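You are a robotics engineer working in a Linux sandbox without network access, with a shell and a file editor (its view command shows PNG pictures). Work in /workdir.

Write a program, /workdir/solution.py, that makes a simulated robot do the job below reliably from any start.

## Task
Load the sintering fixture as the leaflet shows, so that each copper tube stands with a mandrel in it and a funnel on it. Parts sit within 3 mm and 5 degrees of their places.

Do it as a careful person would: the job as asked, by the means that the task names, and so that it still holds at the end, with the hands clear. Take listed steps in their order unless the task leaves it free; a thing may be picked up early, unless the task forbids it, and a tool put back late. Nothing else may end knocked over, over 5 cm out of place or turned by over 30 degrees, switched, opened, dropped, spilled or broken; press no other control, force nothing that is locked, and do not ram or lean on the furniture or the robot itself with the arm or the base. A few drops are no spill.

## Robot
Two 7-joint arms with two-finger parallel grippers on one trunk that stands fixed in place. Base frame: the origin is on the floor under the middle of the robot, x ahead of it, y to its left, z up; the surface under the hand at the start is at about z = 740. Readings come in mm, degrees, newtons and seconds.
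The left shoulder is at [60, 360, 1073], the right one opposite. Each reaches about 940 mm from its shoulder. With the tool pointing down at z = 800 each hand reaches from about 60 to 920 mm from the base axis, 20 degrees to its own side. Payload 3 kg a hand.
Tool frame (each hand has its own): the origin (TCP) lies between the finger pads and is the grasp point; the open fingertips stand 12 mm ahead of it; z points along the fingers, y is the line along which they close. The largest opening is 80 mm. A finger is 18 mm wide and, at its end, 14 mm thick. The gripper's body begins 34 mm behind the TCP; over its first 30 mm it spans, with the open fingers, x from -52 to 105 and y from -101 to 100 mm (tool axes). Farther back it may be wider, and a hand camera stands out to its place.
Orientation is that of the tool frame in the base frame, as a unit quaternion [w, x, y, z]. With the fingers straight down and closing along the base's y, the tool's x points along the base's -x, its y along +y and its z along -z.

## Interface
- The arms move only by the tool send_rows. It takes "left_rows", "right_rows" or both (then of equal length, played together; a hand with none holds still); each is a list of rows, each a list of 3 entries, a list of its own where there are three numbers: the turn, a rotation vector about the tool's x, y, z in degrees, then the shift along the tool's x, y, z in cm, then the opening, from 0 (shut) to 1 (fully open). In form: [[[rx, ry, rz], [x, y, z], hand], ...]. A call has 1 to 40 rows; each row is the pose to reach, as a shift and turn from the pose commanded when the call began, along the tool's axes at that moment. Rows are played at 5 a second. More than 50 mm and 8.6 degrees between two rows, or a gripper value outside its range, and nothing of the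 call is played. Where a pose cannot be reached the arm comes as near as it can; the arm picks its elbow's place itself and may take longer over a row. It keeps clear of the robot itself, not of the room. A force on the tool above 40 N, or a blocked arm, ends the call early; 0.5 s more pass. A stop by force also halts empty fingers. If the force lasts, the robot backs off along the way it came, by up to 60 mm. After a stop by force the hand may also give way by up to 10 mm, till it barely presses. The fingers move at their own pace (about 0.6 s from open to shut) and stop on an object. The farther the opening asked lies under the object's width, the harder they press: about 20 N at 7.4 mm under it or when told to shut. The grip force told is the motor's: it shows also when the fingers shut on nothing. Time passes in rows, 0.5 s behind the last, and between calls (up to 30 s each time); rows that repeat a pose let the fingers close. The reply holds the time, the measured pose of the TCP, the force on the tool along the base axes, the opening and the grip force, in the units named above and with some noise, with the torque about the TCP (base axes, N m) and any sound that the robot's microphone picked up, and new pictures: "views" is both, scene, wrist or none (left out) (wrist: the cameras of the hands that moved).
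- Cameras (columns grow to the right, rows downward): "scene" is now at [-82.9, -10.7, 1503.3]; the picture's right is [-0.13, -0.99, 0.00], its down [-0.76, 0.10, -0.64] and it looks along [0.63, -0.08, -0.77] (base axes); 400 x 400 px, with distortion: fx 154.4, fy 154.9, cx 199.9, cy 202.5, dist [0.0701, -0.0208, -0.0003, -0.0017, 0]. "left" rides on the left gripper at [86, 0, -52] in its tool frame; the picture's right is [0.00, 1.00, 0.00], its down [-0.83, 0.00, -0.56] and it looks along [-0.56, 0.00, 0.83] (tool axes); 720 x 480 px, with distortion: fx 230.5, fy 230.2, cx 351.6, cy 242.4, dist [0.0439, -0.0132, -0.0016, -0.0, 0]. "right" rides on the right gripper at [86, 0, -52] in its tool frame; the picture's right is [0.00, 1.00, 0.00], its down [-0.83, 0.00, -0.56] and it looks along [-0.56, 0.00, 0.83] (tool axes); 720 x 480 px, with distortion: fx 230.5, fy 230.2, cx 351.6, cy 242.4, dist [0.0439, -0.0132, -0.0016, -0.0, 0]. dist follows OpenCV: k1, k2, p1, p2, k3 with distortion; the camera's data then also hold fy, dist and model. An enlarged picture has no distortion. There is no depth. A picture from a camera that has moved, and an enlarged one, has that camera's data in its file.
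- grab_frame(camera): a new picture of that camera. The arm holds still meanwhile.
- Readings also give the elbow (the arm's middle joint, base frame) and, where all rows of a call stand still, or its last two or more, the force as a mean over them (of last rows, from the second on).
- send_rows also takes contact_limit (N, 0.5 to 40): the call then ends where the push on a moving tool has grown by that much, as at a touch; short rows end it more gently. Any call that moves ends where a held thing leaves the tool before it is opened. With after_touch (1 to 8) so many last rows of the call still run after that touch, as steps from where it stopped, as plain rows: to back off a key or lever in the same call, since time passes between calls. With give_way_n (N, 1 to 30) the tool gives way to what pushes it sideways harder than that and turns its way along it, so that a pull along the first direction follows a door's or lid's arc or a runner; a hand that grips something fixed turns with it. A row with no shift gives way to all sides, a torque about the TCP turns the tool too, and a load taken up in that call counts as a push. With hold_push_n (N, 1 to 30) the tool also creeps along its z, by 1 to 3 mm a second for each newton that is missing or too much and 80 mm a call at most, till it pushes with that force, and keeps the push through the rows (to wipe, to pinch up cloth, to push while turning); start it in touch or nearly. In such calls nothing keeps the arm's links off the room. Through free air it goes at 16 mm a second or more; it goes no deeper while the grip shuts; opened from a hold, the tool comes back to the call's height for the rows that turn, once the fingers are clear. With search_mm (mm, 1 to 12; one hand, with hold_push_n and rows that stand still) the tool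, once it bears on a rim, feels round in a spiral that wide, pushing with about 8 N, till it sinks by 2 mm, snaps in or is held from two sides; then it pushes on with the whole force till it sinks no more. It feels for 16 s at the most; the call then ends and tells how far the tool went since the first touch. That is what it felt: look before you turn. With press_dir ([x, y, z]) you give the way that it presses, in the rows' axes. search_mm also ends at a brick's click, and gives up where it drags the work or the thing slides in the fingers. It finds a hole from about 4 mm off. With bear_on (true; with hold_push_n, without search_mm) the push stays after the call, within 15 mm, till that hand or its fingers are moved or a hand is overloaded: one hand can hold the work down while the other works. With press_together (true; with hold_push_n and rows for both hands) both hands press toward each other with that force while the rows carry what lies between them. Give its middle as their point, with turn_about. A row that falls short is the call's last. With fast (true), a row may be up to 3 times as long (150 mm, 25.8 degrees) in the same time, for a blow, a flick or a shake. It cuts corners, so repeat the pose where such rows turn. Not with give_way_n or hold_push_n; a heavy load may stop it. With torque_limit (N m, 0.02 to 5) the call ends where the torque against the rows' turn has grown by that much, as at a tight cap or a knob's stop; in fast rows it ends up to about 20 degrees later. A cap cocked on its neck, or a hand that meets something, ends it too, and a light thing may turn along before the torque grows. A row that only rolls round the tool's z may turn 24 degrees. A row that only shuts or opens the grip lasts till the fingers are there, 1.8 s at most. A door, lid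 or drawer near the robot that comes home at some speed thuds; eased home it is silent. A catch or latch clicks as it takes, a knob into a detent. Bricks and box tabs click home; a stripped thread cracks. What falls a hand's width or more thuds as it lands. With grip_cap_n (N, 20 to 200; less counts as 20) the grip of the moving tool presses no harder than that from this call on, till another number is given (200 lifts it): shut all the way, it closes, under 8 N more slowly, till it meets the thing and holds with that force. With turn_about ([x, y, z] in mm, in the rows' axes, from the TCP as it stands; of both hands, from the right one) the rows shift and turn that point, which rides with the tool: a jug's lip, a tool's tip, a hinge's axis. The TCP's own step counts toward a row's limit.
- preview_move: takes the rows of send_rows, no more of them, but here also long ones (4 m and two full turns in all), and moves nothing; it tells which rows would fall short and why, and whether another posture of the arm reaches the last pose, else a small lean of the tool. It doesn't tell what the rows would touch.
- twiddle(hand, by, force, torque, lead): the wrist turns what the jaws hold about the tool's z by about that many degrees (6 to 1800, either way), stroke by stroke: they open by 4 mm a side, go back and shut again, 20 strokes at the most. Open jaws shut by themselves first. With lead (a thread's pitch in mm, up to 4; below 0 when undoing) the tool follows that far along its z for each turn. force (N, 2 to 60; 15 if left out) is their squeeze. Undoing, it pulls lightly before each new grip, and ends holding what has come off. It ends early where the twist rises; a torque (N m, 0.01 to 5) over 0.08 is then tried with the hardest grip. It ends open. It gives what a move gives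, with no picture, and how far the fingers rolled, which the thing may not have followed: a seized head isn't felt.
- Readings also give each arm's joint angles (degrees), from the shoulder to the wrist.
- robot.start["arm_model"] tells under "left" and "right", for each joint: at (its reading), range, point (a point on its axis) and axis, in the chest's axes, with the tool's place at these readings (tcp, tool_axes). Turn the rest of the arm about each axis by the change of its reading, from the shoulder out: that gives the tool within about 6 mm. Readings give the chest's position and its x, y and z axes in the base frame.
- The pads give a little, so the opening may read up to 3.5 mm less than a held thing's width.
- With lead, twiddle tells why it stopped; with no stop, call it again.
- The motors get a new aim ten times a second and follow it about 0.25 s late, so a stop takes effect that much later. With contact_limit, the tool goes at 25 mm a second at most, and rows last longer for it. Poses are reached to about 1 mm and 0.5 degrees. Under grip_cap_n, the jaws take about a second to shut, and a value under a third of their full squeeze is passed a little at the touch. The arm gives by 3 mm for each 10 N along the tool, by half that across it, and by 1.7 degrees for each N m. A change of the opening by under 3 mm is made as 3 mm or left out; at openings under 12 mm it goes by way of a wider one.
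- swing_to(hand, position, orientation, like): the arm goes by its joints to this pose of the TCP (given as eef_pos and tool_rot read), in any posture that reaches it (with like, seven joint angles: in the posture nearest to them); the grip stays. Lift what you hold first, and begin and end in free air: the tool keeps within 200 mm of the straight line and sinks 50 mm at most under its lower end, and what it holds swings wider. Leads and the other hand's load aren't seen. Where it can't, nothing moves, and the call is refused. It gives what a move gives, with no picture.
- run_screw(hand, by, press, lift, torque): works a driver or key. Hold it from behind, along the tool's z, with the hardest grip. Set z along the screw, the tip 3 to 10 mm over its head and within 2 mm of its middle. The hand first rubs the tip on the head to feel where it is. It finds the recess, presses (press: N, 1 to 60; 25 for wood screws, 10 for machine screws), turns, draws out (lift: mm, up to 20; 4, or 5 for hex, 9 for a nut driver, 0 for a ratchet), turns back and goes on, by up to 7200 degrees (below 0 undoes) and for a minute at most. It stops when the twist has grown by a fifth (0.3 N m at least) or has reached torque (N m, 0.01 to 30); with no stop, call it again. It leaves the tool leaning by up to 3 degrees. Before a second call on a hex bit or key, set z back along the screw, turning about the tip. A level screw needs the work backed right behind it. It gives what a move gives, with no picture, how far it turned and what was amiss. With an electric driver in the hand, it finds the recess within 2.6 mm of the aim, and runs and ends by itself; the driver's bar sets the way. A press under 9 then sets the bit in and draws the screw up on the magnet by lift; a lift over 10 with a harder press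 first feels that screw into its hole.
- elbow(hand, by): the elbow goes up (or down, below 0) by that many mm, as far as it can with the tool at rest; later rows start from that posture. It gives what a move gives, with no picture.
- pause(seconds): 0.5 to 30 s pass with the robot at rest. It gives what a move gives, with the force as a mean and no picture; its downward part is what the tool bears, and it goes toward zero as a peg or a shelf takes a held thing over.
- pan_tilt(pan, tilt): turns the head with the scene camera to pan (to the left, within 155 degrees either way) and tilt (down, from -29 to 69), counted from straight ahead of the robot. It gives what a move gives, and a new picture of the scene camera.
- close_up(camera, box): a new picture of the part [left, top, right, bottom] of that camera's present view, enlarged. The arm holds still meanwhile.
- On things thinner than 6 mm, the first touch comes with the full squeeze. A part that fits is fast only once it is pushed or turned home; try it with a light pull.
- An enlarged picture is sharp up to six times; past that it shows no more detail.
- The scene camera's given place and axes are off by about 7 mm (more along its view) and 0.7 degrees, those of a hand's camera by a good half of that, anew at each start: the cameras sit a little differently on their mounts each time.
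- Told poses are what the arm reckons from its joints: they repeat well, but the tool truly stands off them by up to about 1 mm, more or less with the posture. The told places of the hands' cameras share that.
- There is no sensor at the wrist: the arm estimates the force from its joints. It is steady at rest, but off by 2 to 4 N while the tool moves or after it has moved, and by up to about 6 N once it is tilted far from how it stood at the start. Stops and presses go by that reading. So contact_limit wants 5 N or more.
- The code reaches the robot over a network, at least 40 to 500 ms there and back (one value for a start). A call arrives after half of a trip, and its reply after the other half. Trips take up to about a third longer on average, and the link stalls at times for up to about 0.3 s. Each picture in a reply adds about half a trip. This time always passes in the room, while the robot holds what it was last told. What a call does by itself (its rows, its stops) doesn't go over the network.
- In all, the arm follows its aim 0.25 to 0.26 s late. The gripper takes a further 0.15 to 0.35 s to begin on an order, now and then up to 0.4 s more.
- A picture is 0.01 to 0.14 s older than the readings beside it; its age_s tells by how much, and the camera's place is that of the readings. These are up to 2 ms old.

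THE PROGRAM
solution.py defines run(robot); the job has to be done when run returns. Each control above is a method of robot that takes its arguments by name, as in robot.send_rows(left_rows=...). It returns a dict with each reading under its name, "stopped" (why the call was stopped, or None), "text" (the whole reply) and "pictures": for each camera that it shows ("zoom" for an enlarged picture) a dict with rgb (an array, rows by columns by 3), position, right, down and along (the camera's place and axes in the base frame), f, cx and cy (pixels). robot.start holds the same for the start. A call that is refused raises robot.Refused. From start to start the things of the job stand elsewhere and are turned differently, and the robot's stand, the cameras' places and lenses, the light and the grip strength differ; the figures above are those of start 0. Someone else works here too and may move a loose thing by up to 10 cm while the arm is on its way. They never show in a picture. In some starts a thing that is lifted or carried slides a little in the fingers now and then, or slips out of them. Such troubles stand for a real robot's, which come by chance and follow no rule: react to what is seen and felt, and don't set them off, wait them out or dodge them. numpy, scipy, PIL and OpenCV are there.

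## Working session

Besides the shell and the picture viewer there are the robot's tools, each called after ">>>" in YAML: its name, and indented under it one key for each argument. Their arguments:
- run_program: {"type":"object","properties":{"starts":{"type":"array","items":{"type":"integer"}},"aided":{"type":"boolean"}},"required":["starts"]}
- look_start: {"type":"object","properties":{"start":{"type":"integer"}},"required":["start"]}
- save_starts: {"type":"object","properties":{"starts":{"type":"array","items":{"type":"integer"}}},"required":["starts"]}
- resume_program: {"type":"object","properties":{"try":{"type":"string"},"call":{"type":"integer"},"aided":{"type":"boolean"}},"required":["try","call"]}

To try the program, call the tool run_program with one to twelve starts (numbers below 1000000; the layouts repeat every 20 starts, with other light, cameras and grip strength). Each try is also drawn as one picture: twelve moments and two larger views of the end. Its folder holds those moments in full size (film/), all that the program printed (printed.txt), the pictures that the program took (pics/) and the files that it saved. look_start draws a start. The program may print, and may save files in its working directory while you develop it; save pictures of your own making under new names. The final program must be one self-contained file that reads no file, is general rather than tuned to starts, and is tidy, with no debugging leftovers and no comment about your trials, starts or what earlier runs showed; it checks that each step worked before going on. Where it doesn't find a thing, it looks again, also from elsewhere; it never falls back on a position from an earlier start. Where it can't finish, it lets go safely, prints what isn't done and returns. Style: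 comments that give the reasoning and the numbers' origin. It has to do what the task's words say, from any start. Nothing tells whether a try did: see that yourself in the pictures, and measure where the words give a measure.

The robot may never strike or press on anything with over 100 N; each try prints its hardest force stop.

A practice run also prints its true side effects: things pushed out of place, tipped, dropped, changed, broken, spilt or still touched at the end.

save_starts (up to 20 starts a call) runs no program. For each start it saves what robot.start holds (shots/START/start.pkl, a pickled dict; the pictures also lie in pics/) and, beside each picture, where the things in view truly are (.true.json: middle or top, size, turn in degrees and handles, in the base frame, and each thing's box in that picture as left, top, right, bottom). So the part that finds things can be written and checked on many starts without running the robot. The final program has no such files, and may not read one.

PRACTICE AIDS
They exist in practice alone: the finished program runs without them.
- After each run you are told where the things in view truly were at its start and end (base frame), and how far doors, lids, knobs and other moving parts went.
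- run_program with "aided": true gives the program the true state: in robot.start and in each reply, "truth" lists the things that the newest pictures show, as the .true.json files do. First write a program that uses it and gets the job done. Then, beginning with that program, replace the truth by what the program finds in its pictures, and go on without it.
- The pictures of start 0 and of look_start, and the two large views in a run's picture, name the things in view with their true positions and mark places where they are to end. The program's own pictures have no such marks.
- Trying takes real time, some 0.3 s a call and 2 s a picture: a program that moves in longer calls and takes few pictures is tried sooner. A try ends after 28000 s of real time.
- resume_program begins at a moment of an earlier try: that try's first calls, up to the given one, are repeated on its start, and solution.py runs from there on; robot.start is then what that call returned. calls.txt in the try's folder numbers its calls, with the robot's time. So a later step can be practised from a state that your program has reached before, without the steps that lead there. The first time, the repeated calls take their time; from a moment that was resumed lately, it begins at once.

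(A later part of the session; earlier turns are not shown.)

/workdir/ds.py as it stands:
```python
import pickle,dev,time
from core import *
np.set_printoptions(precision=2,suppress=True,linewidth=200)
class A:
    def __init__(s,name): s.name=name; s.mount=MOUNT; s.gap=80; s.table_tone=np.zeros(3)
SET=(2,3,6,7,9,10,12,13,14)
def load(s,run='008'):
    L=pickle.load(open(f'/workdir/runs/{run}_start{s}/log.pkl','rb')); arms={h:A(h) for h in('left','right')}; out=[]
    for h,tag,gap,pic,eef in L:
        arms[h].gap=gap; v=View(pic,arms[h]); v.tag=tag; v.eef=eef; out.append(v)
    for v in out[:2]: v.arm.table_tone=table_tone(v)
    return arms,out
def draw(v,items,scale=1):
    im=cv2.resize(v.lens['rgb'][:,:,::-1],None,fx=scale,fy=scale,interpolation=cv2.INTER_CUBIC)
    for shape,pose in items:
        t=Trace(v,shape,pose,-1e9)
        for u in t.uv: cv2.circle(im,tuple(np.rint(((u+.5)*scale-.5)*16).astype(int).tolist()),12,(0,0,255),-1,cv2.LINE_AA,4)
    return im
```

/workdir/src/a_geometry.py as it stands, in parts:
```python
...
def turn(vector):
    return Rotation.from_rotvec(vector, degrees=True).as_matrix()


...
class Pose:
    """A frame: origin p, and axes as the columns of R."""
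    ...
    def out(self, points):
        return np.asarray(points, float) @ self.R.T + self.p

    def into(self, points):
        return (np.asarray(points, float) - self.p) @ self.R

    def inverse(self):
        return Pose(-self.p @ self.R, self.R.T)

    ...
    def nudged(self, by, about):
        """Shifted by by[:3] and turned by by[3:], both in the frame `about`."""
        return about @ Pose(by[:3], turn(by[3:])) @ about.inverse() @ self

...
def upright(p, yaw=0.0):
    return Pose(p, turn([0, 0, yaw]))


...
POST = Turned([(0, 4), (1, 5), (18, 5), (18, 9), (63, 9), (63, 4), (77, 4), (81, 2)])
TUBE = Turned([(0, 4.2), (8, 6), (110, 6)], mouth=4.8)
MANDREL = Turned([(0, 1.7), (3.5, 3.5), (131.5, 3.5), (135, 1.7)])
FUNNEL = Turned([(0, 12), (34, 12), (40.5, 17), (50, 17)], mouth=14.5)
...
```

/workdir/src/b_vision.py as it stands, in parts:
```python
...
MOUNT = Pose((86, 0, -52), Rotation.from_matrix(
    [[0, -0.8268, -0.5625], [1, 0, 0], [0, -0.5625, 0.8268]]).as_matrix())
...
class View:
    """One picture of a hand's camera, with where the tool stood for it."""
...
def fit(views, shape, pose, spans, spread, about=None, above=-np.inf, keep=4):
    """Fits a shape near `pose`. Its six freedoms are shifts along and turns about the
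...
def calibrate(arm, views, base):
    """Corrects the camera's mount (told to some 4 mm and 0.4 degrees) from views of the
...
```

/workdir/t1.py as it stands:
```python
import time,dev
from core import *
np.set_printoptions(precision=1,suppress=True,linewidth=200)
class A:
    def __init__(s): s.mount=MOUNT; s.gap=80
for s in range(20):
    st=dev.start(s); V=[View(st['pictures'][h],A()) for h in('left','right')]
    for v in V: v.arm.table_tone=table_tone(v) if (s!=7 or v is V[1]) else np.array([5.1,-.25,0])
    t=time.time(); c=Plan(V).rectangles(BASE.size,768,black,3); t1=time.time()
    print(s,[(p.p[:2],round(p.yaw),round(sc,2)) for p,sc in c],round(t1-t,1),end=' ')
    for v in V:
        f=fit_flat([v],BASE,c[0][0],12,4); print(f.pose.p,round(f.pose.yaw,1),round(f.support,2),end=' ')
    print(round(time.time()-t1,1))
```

```bash
cd /workdir && tail -60 runs/007_start0/solution.py; python - <<'EOF'
import pickle
L=pickle.load(open('/workdir/runs/007_start0/log.pkl','rb'))
print(type(L),len(L))
for i,p in enumerate(L): print(i,{k:(v if k in('tag','hand','f','gap') else '') for k,v in p.items() if k in('tag','hand','f','gap')},p['position'])
print(L[0].keys())
EOF
```

```text
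import numpy as np, cv2, pickle
from scipy.spatial.transform import Rotation as Rot
M=np.array([[0,-.8268,-.5625],[1,0,0],[0,-.5625,.8268]]); MOUNT=np.array([86,0,-52.])
def axes(yaw=0.,pitch=0.):
    return (Rot.from_euler('z',yaw,degrees=True)*Rot.from_euler('y',180-pitch,degrees=True)).as_matrix()
LOG=[]
class Arm:
    def __init__(s,robot,h):
        s.r=robot; s.h=h; s.off=np.zeros(3); s.note(robot.start); p=robot.start['pictures'][h]
        A=np.stack([p['right'],p['down'],p['along']],1); s.R=Rot.from_matrix(A@M.T).as_matrix(); s.off=p['position']-s.R@MOUNT-s.at; s.note(robot.start); s.p=s.at.copy(); s.open=1.; s.key=None
    def note(s,rep):
        s.rep=rep; s.at=np.array(rep[s.h+'_eef_pos'])+s.off; s.F=np.array(rep[s.h+'_wrist_force']); s.gap=rep[s.h+'_finger_gap']
    def move(s,p,yaw=None,pitch=0,step=45,say=False,**kw):
        p=np.array(p,float); R=s.R if yaw is None else axes(yaw,pitch)
        d=s.R.T@(p-s.p); w=Rot.from_matrix(s.R.T@R).as_rotvec(degrees=True)
        n=int(max(1,np.ceil(np.linalg.norm(d)/step),np.ceil(np.linalg.norm(w)/8)))
        rows=[[list(w*k/n),list(d*k/n/10),s.open] for k in range(1,n+1)]; rows+=[rows[-1]]*2
        s.note(s.r.send_rows(**{s.h+'_rows':rows},**kw))
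        if s.rep['stopped']:
            u=(p-s.p)/np.linalg.norm(p-s.p); p=s.p+u*((s.at-s.p)@u)
        s.p,s.R=p,R
        if say or s.rep['stopped'] or np.linalg.norm(s.at-p)>1.6: print(s.h,np.round(s.at,1),'err',np.round(s.at-p,1),'F',s.F,s.gap,(s.rep['stopped'] or '')[:30],[l for l in s.rep['text'].split('\n') if 'sound' in l or 'heard' in l])
    def grip(s,gap,**kw):
        s.open=gap/80; s.note(s.r.send_rows(**{s.h+'_rows':[[[0,0,0],[0,0,0],s.open]]*2},**kw))
    def pic(s,box=None,tag=''):
        rep=s.r.grab_frame(camera=s.h) if box is None else s.r.close_up(camera=s.h,box=[int(b) for b in box])
        p=list(rep['pictures'].values())[0]; p.update(hand=s.h,tag=tag,at=s.at-s.off,gap=s.gap,truth=rep.get('truth')); LOG.append(p); return p
    def zoom(s,P,mag=6,tag=''):
        d=M.T@(s.R.T@(np.array(P,float)-s.p)-MOUNT); x,y=d[:2]/d[2]; r2=x*x+y*y; g=1+.0439*r2-.0132*r2*r2
        u,v=351.6+230.5*x*g,242.4+230.2*y*g; w,hh=360/mag,240/mag
        u=np.clip(u,w,720-w); v=np.clip(v,hh,480-hh)
        return s.pic([u-w,v-hh,u+w,v+hh],tag)
def run(robot):
    l=Arm(robot,'left'); r=Arm(robot,'right'); F=np.array([610.35,-48.66])
    def cycle(a,xy,z,w,y0,dy,z1,y1,zc,tag,pitch=0):
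        a.grip(w+14); a.move([*xy,zc],y0,pitch); a.move([*xy,z+30]); a.move([*xy,z],contact_limit=8,say=True); a.grip(0); print(tag,a.gap); a.move([*xy,zc],step=25)
        t=F+[0,dy]; a.move([*t,zc],y1,pitch); a.pic(tag=tag+'_hover'); a.zoom([*t,zc-40],2,tag+'_hz')
        a.move([*t,z1],contact_limit=7,say=True); z2=a.p[2]; a.grip(w+14); a.move([*t,z2+50]); a.zoom([*t,z2-20],2.5,tag+'_done'); a.move([*t,zc])
    r.move([400,-480,1050],0)
    cycle(l,(481,209),806,18,30,-95,790,0,900,'post'); cycle(l,(459,247),806,18,30,95,790,0,900,'post')
    cycle(l,(446,21),753.5,36,-93,0,800,-90,900,'bar')
    for xy,dy in(((582,206),-48),((582,250),0),((581,294),48)): cycle(l,xy,840,12,0,dy,825,0,975,'tube')
    l.move([400,480,1050],0)
    for xy,dy in(((487,-218),48),((493,-261),0),((498,-305),-48)): cycle(r,xy,865,7,7,dy,860,0,1035,'mandrel')
    for xy,dy in(((385,-179),48),((383,-349),0),((551,-445),-48)): cycle(r,xy,784,34,20,dy,860,70,970,'funnel')
    r.move([400,-480,1050],0); l.move([480,100,1000],0); l.move([440,-48,880],0,30); l.pic(tag='end'); l.zoom([*F,840],2,'end'); l.zoom([F[0],F[1]+70,840],3.5,'end')
    pickle.dump(LOG,open('log.pkl','wb'))
<class 'list'> 39
0 {'f': 230.5, 'hand': 'left', 'tag': 'post_hover', 'gap': 17.9} [ 523.8 -143.7  951.5]
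1 {'f': 467.8, 'hand': 'left', 'tag': 'post_hz', 'gap': 17.9} [ 523.8 -143.7  951.5]
2 {'f': 582.2, 'hand': 'left', 'tag': 'post_done', 'gap': 32.0} [ 523.9 -143.7  905.7]
3 {'f': 230.5, 'hand': 'left', 'tag': 'post_hover', 'gap': 17.9} [523.8  46.7 950.9]
4 {'f': 467.8, 'hand': 'left', 'tag': 'post_hz', 'gap': 17.9} [523.8  46.7 950.9]
5 {'f': 582.2, 'hand': 'left', 'tag': 'post_done', 'gap': 32.0} [524.   46.6 905.9]
6 {'f': 230.5, 'hand': 'left', 'tag': 'bar_hover', 'gap': 0.0} [610.4  38.3 951.9]
7 {'f': 467.8, 'hand': 'left', 'tag': 'bar_hz', 'gap': 0.0} [610.4  38.2 951.9]
8 {'f': 582.2, 'hand': 'left', 'tag': 'bar_done', 'gap': 50.2} [610.2  37.3 902. ]
9 {'f': 230.5, 'hand': 'left', 'tag': 'tube_hover', 'gap': 12.0} [ 524.8  -96.4 1027.1]
10 {'f': 467.8, 'hand': 'left', 'tag': 'tube_hz', 'gap': 12.0} [ 524.6  -96.3 1026.6]
11 {'f': 582.2, 'hand': 'left', 'tag': 'tube_done', 'gap': 25.9} [524.5 -96.3 944.2]
12 {'f': 230.5, 'hand': 'left', 'tag': 'tube_hover', 'gap': 12.0} [ 524.3  -48.6 1027.1]
13 {'f': 467.8, 'hand': 'left', 'tag': 'tube_hz', 'gap': 12.0} [ 524.4  -48.5 1027. ]
14 {'f': 582.2, 'hand': 'left', 'tag': 'tube_done', 'gap': 25.9} [524.  -48.6 944. ]
15 {'f': 230.5, 'hand': 'left', 'tag': 'tube_hover', 'gap': 12.0} [ 5.2440e+02 -8.0000e-01  1.0267e+03]
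16 {'f': 467.8, 'hand': 'left', 'tag': 'tube_hz', 'gap': 12.0} [ 5.2440e+02 -7.0000e-01  1.0266e+03]
17 {'f': 582.2, 'hand': 'left', 'tag': 'tube_done', 'gap': 25.9} [ 5.246e+02 -6.000e-01  9.435e+02]
18 {'f': 230.5, 'hand': 'right', 'tag': 'mandrel_hover', 'gap': 7.2} [ 524.8   -1.1 1086.5]
19 {'f': 467.8, 'hand': 'right', 'tag': 'mandrel_hz', 'gap': 7.2} [ 524.7   -1.1 1086.4]
20 {'f': 582.2, 'hand': 'right', 'tag': 'mandrel_done', 'gap': 21.1} [524.3  -1.5 976.5]
21 {'f': 230.5, 'hand': 'right', 'tag': 'mandrel_hover', 'gap': 7.2} [ 524.3  -48.8 1087.5]
22 {'f': 467.8, 'hand': 'right', 'tag': 'mandrel_hz', 'gap': 7.2} [ 524.2  -48.8 1087.5]
23 {'f': 582.2, 'hand': 'right', 'tag': 'mandrel_done', 'gap': 21.1} [524.4 -48.7 976.9]
24 {'f': 230.5, 'hand': 'right', 'tag': 'mandrel_hover', 'gap': 7.2} [ 524.3  -96.7 1087.2]
25 {'f': 467.8, 'hand': 'right', 'tag': 'mandrel_hz', 'gap': 7.2} [ 524.2  -96.7 1087.2]
26 {'f': 582.2, 'hand': 'right', 'tag': 'mandrel_done', 'gap': 21.1} [524.1 -96.3 976.7]
27 {'f': 230.5, 'hand': 'right', 'tag': 'funnel_hover', 'gap': 33.4} [ 581.1  -82.2 1021.6]
28 {'f': 467.8, 'hand': 'right', 'tag': 'funnel_hz', 'gap': 33.4} [ 581.   -82.2 1021.7]
29 {'f': 582.2, 'hand': 'right', 'tag': 'funnel_done', 'gap': 48.3} [581.1 -82.1 961.8]
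30 {'f': 230.5, 'hand': 'right', 'tag': 'funnel_hover', 'gap': 33.9} [ 581.5 -129.8 1021.7]
31 {'f': 467.8, 'hand': 'right', 'tag': 'funnel_hz', 'gap': 33.9} [ 581.5 -129.9 1021.7]
32 {'f': 582.2, 'hand': 'right', 'tag': 'funnel_done', 'gap': 48.0} [ 580.8 -130.   970.6]
33 {'f': 230.5, 'hand': 'right', 'tag': 'funnel_hover', 'gap': 33.4} [ 580.2 -177.9 1021.9]
34 {'f': 467.8, 'hand': 'right', 'tag': 'funnel_hz', 'gap': 33.4} [ 580.3 -178.  1021.9]
35 {'f': 582.2, 'hand': 'right', 'tag': 'funnel_done', 'gap': 47.5} [ 580.9 -178.2  962.6]
36 {'f': 230.5, 'hand': 'left', 'tag': 'end', 'gap': 25.9} [338.9 -47.9 883. ]
37 {'f': 469.7, 'hand': 'left', 'tag': 'end', 'gap': 25.9} [339.  -47.8 883. ]
38 {'f': 820.3, 'hand': 'left', 'tag': 'end', 'gap': 25.9} [339.  -47.8 883. ]
dict_keys(['position', 'right', 'down', 'along', 'f', 'cx', 'cy', 'fy', 'dist', 'model', 'age_s', 'rgb', 'hand', 'tag', 'at', 'gap', 'truth'])
```

```bash
cd /workdir && cat > t7.py <<'EOF'
from ds import *
L=pickle.load(open('/workdir/runs/007_start0/log.pkl','rb'))
arms={h:A(h) for h in('left','right')}
arms['left'].mount=MOUNT.nudged(np.array([-.58,-5.41,-3.97,.09,.07,.32]),MOUNT)
V=[]
for p in L:
    arms[p['hand']].gap=p['gap']; v=View(p,arms[p['hand']]); v.tag=p['tag']; V.append(v)
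base=upright([610.35,-48.66,740],90)
print(calibrate(arms['right'],[v for v in V if v.arm.name=='right' and 'hover' in v.tag],base).p,(MOUNT.inverse()@arms['right'].mount).p)
S={'post':(POST,54),'tube':(TUBE,94),'mandrel':(MANDREL,119),'funnel':(FUNNEL,44)}
ims=[]
for v in V:
    k=v.tag.split('_')
    if k[-1]!='hz' or k[0]=='bar': continue
    sh,h=S[k[0]]; nominal=v.tool@Pose((0,0,h),turn([0,180,0]))
    t=time.time()
    f=fit([v],sh,nominal,(0,0,10,0,6,0),(1,.5,8,.7,5,0),about=v.tool)
    g=fit([v],sh,f.pose,(0,)*6,(10,5,10,3,5,0),about=v.tool)
    def d(f): return np.r_[v.tool.into(f.pose.out([0,0,h])),v.tool.into(f.pose.p)-[0,0,h]]
    print(v.tag,d(f),round(f.support,2),'| free',d(g),round(g.support,2),round(time.time()-t,2))
    ims.append(draw(v,[(sh,f.pose)])[:,220:500])
cv2.imwrite('v.png',np.vstack([np.hstack(ims[:6]),np.hstack(ims[5:11])]))
EOF
python t7.py
```

```text
[609.48 -47.94 739.72] [ 5.78  3.71 -2.33]
post_hz [-0.69 -0.03 -0.18 -0.51 -0.27 -0.18] 0.67 | free [-0.75 -0.03 -0.15 -0.54 -0.28 -0.15] 0.67 0.17
post_hz [-2.01 -0.07 -0.09 -2.45 -0.16 -0.09] 0.61 | free [-2.33 -0.05  0.08 -2.67 -0.17  0.08] 0.62 0.17
tube_hz [-0.15  0.12  6.69 -5.09  0.88  6.56] 0.43 | free [-0.17  0.1   6.65 -5.07  0.91  6.52] 0.43 0.13
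tube_hz [ 0.95 -0.01 10.62 -7.18  0.55 10.27] 0.37 | free [ 2.19 -0.01  9.83 -6.67  0.52  9.41] 0.38 0.13
tube_hz [  0.24   0.15  14.17 -10.06   0.63  13.61] 0.43 | free [  0.36   0.15  14.11 -10.02   0.63  13.54] 0.43 0.14
mandrel_hz [-0.51  0.21  6.78 -8.77  2.88  6.47] 0.34 | free [-11.44  -0.55  13.38 -11.68   3.89  13.29] 0.43 0.11
mandrel_hz [  0.25   0.19   5.98 -10.81   0.4    5.47] 0.31 | free [ -9.95  -0.45  11.91 -19.04   2.89  11.52] 0.34 0.11
mandrel_hz [ 0.2   0.19  6.44 -6.49  0.67  6.25] 0.39 | free [ -8.53  -0.43  11.65 -10.96   2.99  11.57] 0.5 0.12
funnel_hz [-1.47 -0.36 -3.5   1.75 -0.21 -3.62] 0.3 | free [-2.47 -0.26 -3.01  0.61 -0.24 -3.12] 0.29 0.17
funnel_hz [-2.12 -0.15 -2.67  1.15  0.3  -2.79] 0.32 | free [-2.58 -0.13 -2.36  0.46  0.52 -2.47] 0.31 0.18
funnel_hz [-1.45 -0.22 -3.14  2.25  0.12 -3.3 ] 0.31 | free [-1.89 -0.21 -2.86  1.63  0.37 -3.  ] 0.31 0.17
```

View /workdir/v.png

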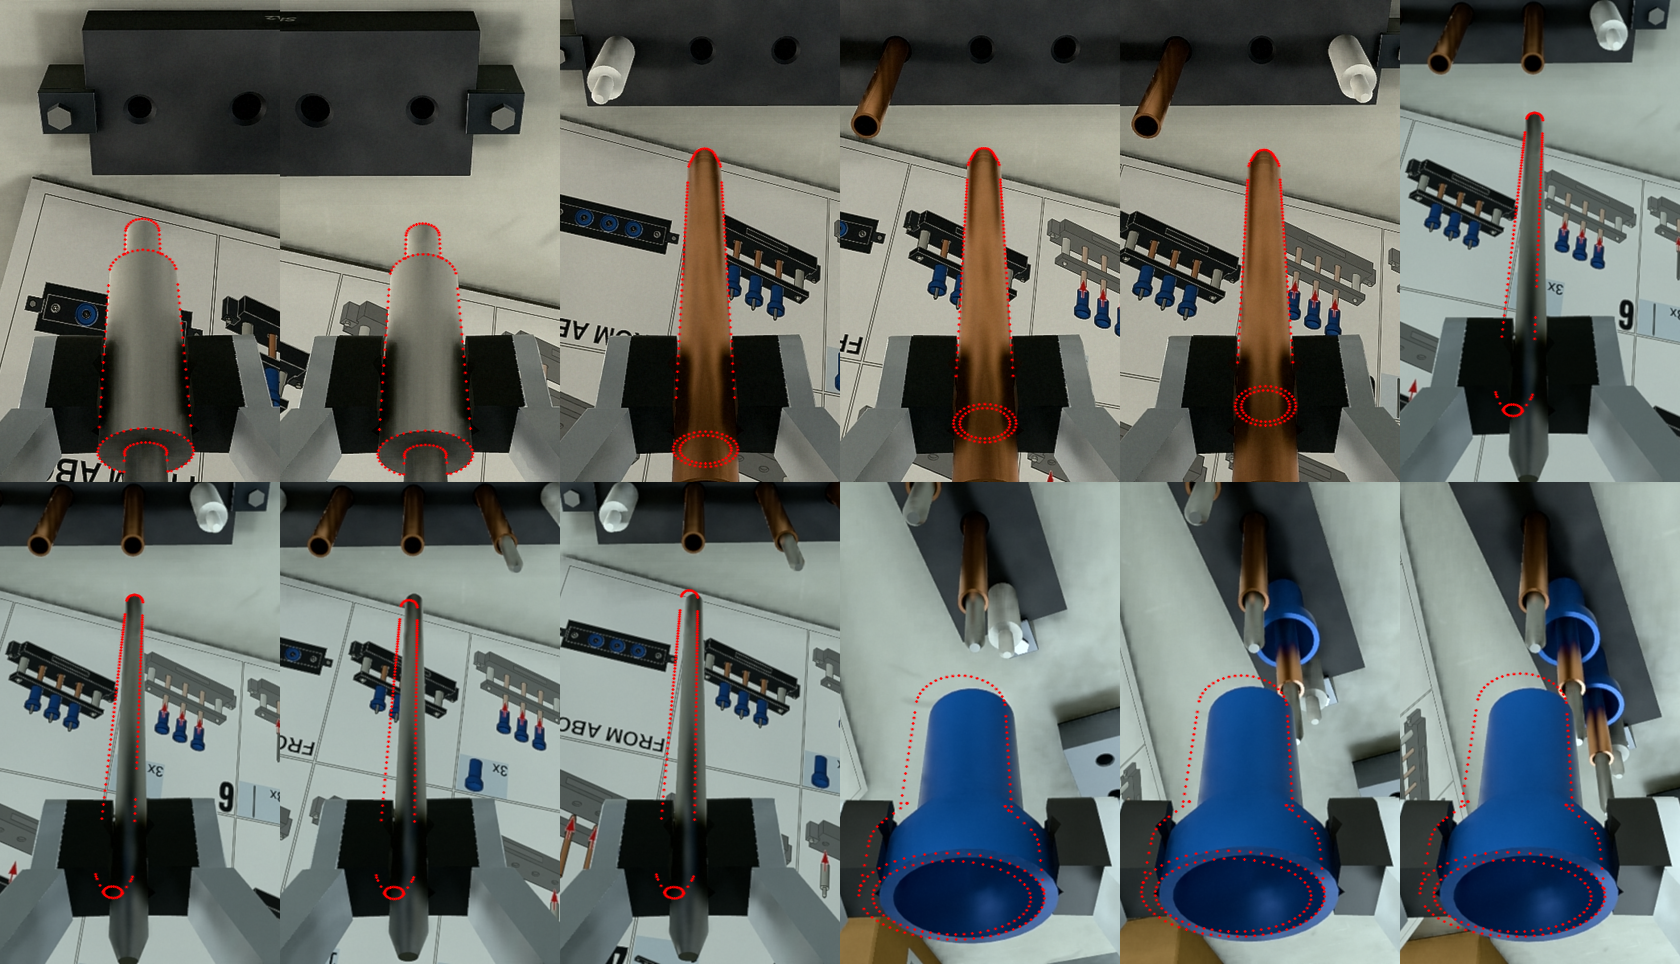

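```bash
cd /workdir && ls runs/008_start2/pics | head -8; head -8 runs/008_start2/calls.txt | cut -c1-200; cat runs/008_start2/printed.txt | tail -30 | cut -c1-250; du -sh runs; python t1.py 2>&1 | cut -c1-230
```

```text
000_left.json
000_left.png
000_right.json
000_right.png
000_scene.json
000_scene.png
003_left.json
003_left.png
1 2.4 s send_rows
2 3.5 s send_rows
3 3.6 s grab_frame
4 3.8 s grab_frame
5 7.2 s close_up
6 7.4 s close_up
7 9.6 s send_rows
8 11.7 s send_rows
left -0.0647656015553082 0.020604170307263227 True
right -0.05268773450580255 0.020607402504326452 True
[0.78, 0.6, 0.56, 0.41, 0.37, 0.48] [ 661.00235055 -149.39634205  739.97000082] 89.94876776281701
left -2.48 True [-0.4 -0.3 -0.1]
left -0.93 True [ 0.3 -0.7  0.3]
left -0.32 True [0.2 0.  0.2]
left -1.5 True [ 0.1  0.3 -0.3]
left -1.5 True [-0.2  0.1  0.3]
right -2.11 True [-0.  -0.6  0.7]
right -0.93 True [ 0.4 -0.5  0.4]
right -0.42 True [-0.   0.5  0.3]
right -1.5 True [ 0.6 -0.1  0.1]
right -1.5 True [0.5 0.  0.5]
545M	runs
0 [(array([610., -56.]), 92, 0.78), (array([704., 606.]), 0, 0.61), (array([610.,  -8.]), 92, 0.61)] 3.0 [618.9 -51.  740.1] 90.3 0.82 [610.8 -55.5 739.7] 90.7 0.73 0.1
1 [(array([710.,  48.]), 88, 0.88), (array([402.,  42.]), 88, 0.68), (array([708.,  14.]), 88, 0.64)] 2.7 [714.8  46.4 740. ] 90.2 0.72 [708.5  49.1 740. ] 90.2 0.8 0.1
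2 [(array([ 660., -148.]), 92, 0.85), (array([ 660., -108.]), 92, 0.72), (array([ 662., -186.]), 92, 0.67)] 2.9 [ 659.3 -145.7  740.2] 90.4 0.67 [ 660.9 -150.1  739.9] 90.0 0.73 0.1
3 [(array([654., -54.]), 92, 0.71), (array([754.,   2.]), 88, 0.67), (array([652., -98.]), 88, 0.57)] 3.0 [668.1 -54.2 740.1] 90.4 0.69 [655.  -53.  739.9] 90.2 0.71 0.1
4 [(array([658.,   2.]), 88, 0.89), (array([656., -32.]), 88, 0.7), (array([654.,  42.]), 92, 0.65)] 2.9 [662.4   4.3 739.7] 90.1 0.74 [657.   1. 740.] 90.2 0.85 0.1
5 [(array([ 704., -106.]), 92, 0.9), (array([704., -70.]), 92, 0.74), (array([ 704., -150.]), 88, 0.73)] 3.1 [703.8 -91.4 739.9] 89.9 0.63 [ 708.1 -105.8  739.8] 90.3 0.69 0.1
6 [(array([488., -14.]), 37, 0.76), (array([654., -48.]), 92, 0.69), (array([634., 584.]), 0, 0.68)] 3.2 [491.1  -6.3 740. ] 36.6 0.43 [488.6 -13.5 740. ] 36.3 0.38 0.1
7 [(array([706.,  48.]), 92, 0.85), (array([386., 506.]), 88, 0.66), (array([704.,  14.]), 88, 0.62)] 3.2 [715.1  47.1 740. ] 90.5 0.66 [705.9  48.1 740. ] 90.4 0.84 0.1
8 [(array([ 612., -102.]), 88, 0.88), (array([612., -66.]), 88, 0.73), (array([1048.,  190.]), 85, 0.64)] 3.0 [ 615.7 -103.3  740.3] 90.4 0.62 [ 610.2 -102.6  740. ] 89.9 0.82 0.1
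9 [(array([710., -58.]), 88, 0.77), (array([562., 606.]), 0, 0.63), (array([ 712., -142.]), 92, 0.6)] 3.0 [713.8 -60.1 740.1] 90.4 0.65 [708.5 -53.4 740.1] 90.1 0.71 0.1
10 [(array([560.,  44.]), 88, 0.89), (array([560., 108.]), 92, 0.64), (array([562.,  10.]), 92, 0.64)] 2.8 [562.1  44.5 740.2] 90.3 0.71 [561.   44.9 739.8] 90.0 0.78 0.1
11 [(array([656.,  -2.]), 92, 1.06), (array([656.,  34.]), 92, 0.85), (array([658., -48.]), 92, 0.84)] 2.6 [657.1  -4.  740. ] 89.6 0.75 [658.7  -0.2 740.2] 89.9 0.62 0.1
12 [(array([706.,   4.]), 92, 0.84), (array([ 554., -208.]), 92, 0.7), (array([708., -30.]), 92, 0.63)] 2.3 [704.    1.1 739.8] 90.2 0.63 [712.    6.8 740. ] 89.6 0.67 0.1
13 [(array([680., 604.]), 0, 0.69), (array([706., -56.]), 92, 0.63), (array([598., 604.]), 0, 0.57)] 2.3 [679.4 605.2 740. ] -0.0 0.44 [680.  606.5 740. ] 0.6 0.0 0.1
14 [(array([604., -50.]), 88, 0.8), (array([602., -84.]), 88, 0.73), (array([602.,  -4.]), 92, 0.7)] 2.3 [612.5 -47.4 739.8] 90.0 0.65 [602.8 -51.1 740. ] 90.1 0.64 0.1
15 [(array([760., -50.]), 88, 0.92), (array([760.,   0.]), 92, 0.69), (array([758., -84.]), 88, 0.66)] 2.3 [759.9 -49.5 739.9] 90.3 0.68 [759.8 -49.2 740. ] 89.9 0.72 0.1
16 [(array([658.,  48.]), 92, 0.86), (array([656.,  82.]), 92, 0.66), (array([496., 152.]), 40, 0.63)] 2.4 [656.7  49.3 739.8] 90.2 0.71 [659.   47.5 740.1] 89.9 0.82 0.1
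17 [(array([714.,  -4.]), 88, 0.91), (array([712., -38.]), 88, 0.66), (array([716.,  30.]), 88, 0.61)] 2.3 [714.4  -5.5 740. ] 89.6 0.81 [712.9   0.  740.3] 89.8 0.77 0.1
18 [(array([710., -52.]), 92, 0.8), (array([710.,  -6.]), 92, 0.63), (array([712., -86.]), 92, 0.58)] 2.4 [709.4 -50.5 739.9] 90.0 0.78 [712.3 -52.7 740.1] 89.9 0.81 0.1
19 [(array([718.,   0.]), 92, 0.77), (array([696., -26.]), 92, 0.6), (array([ 514., -214.]), 85, 0.6)] 2.6 [708.5  -0.  739.9] 90.0 0.82 [719.8   5.9 740.1] 89.5 0.65 0.1
```

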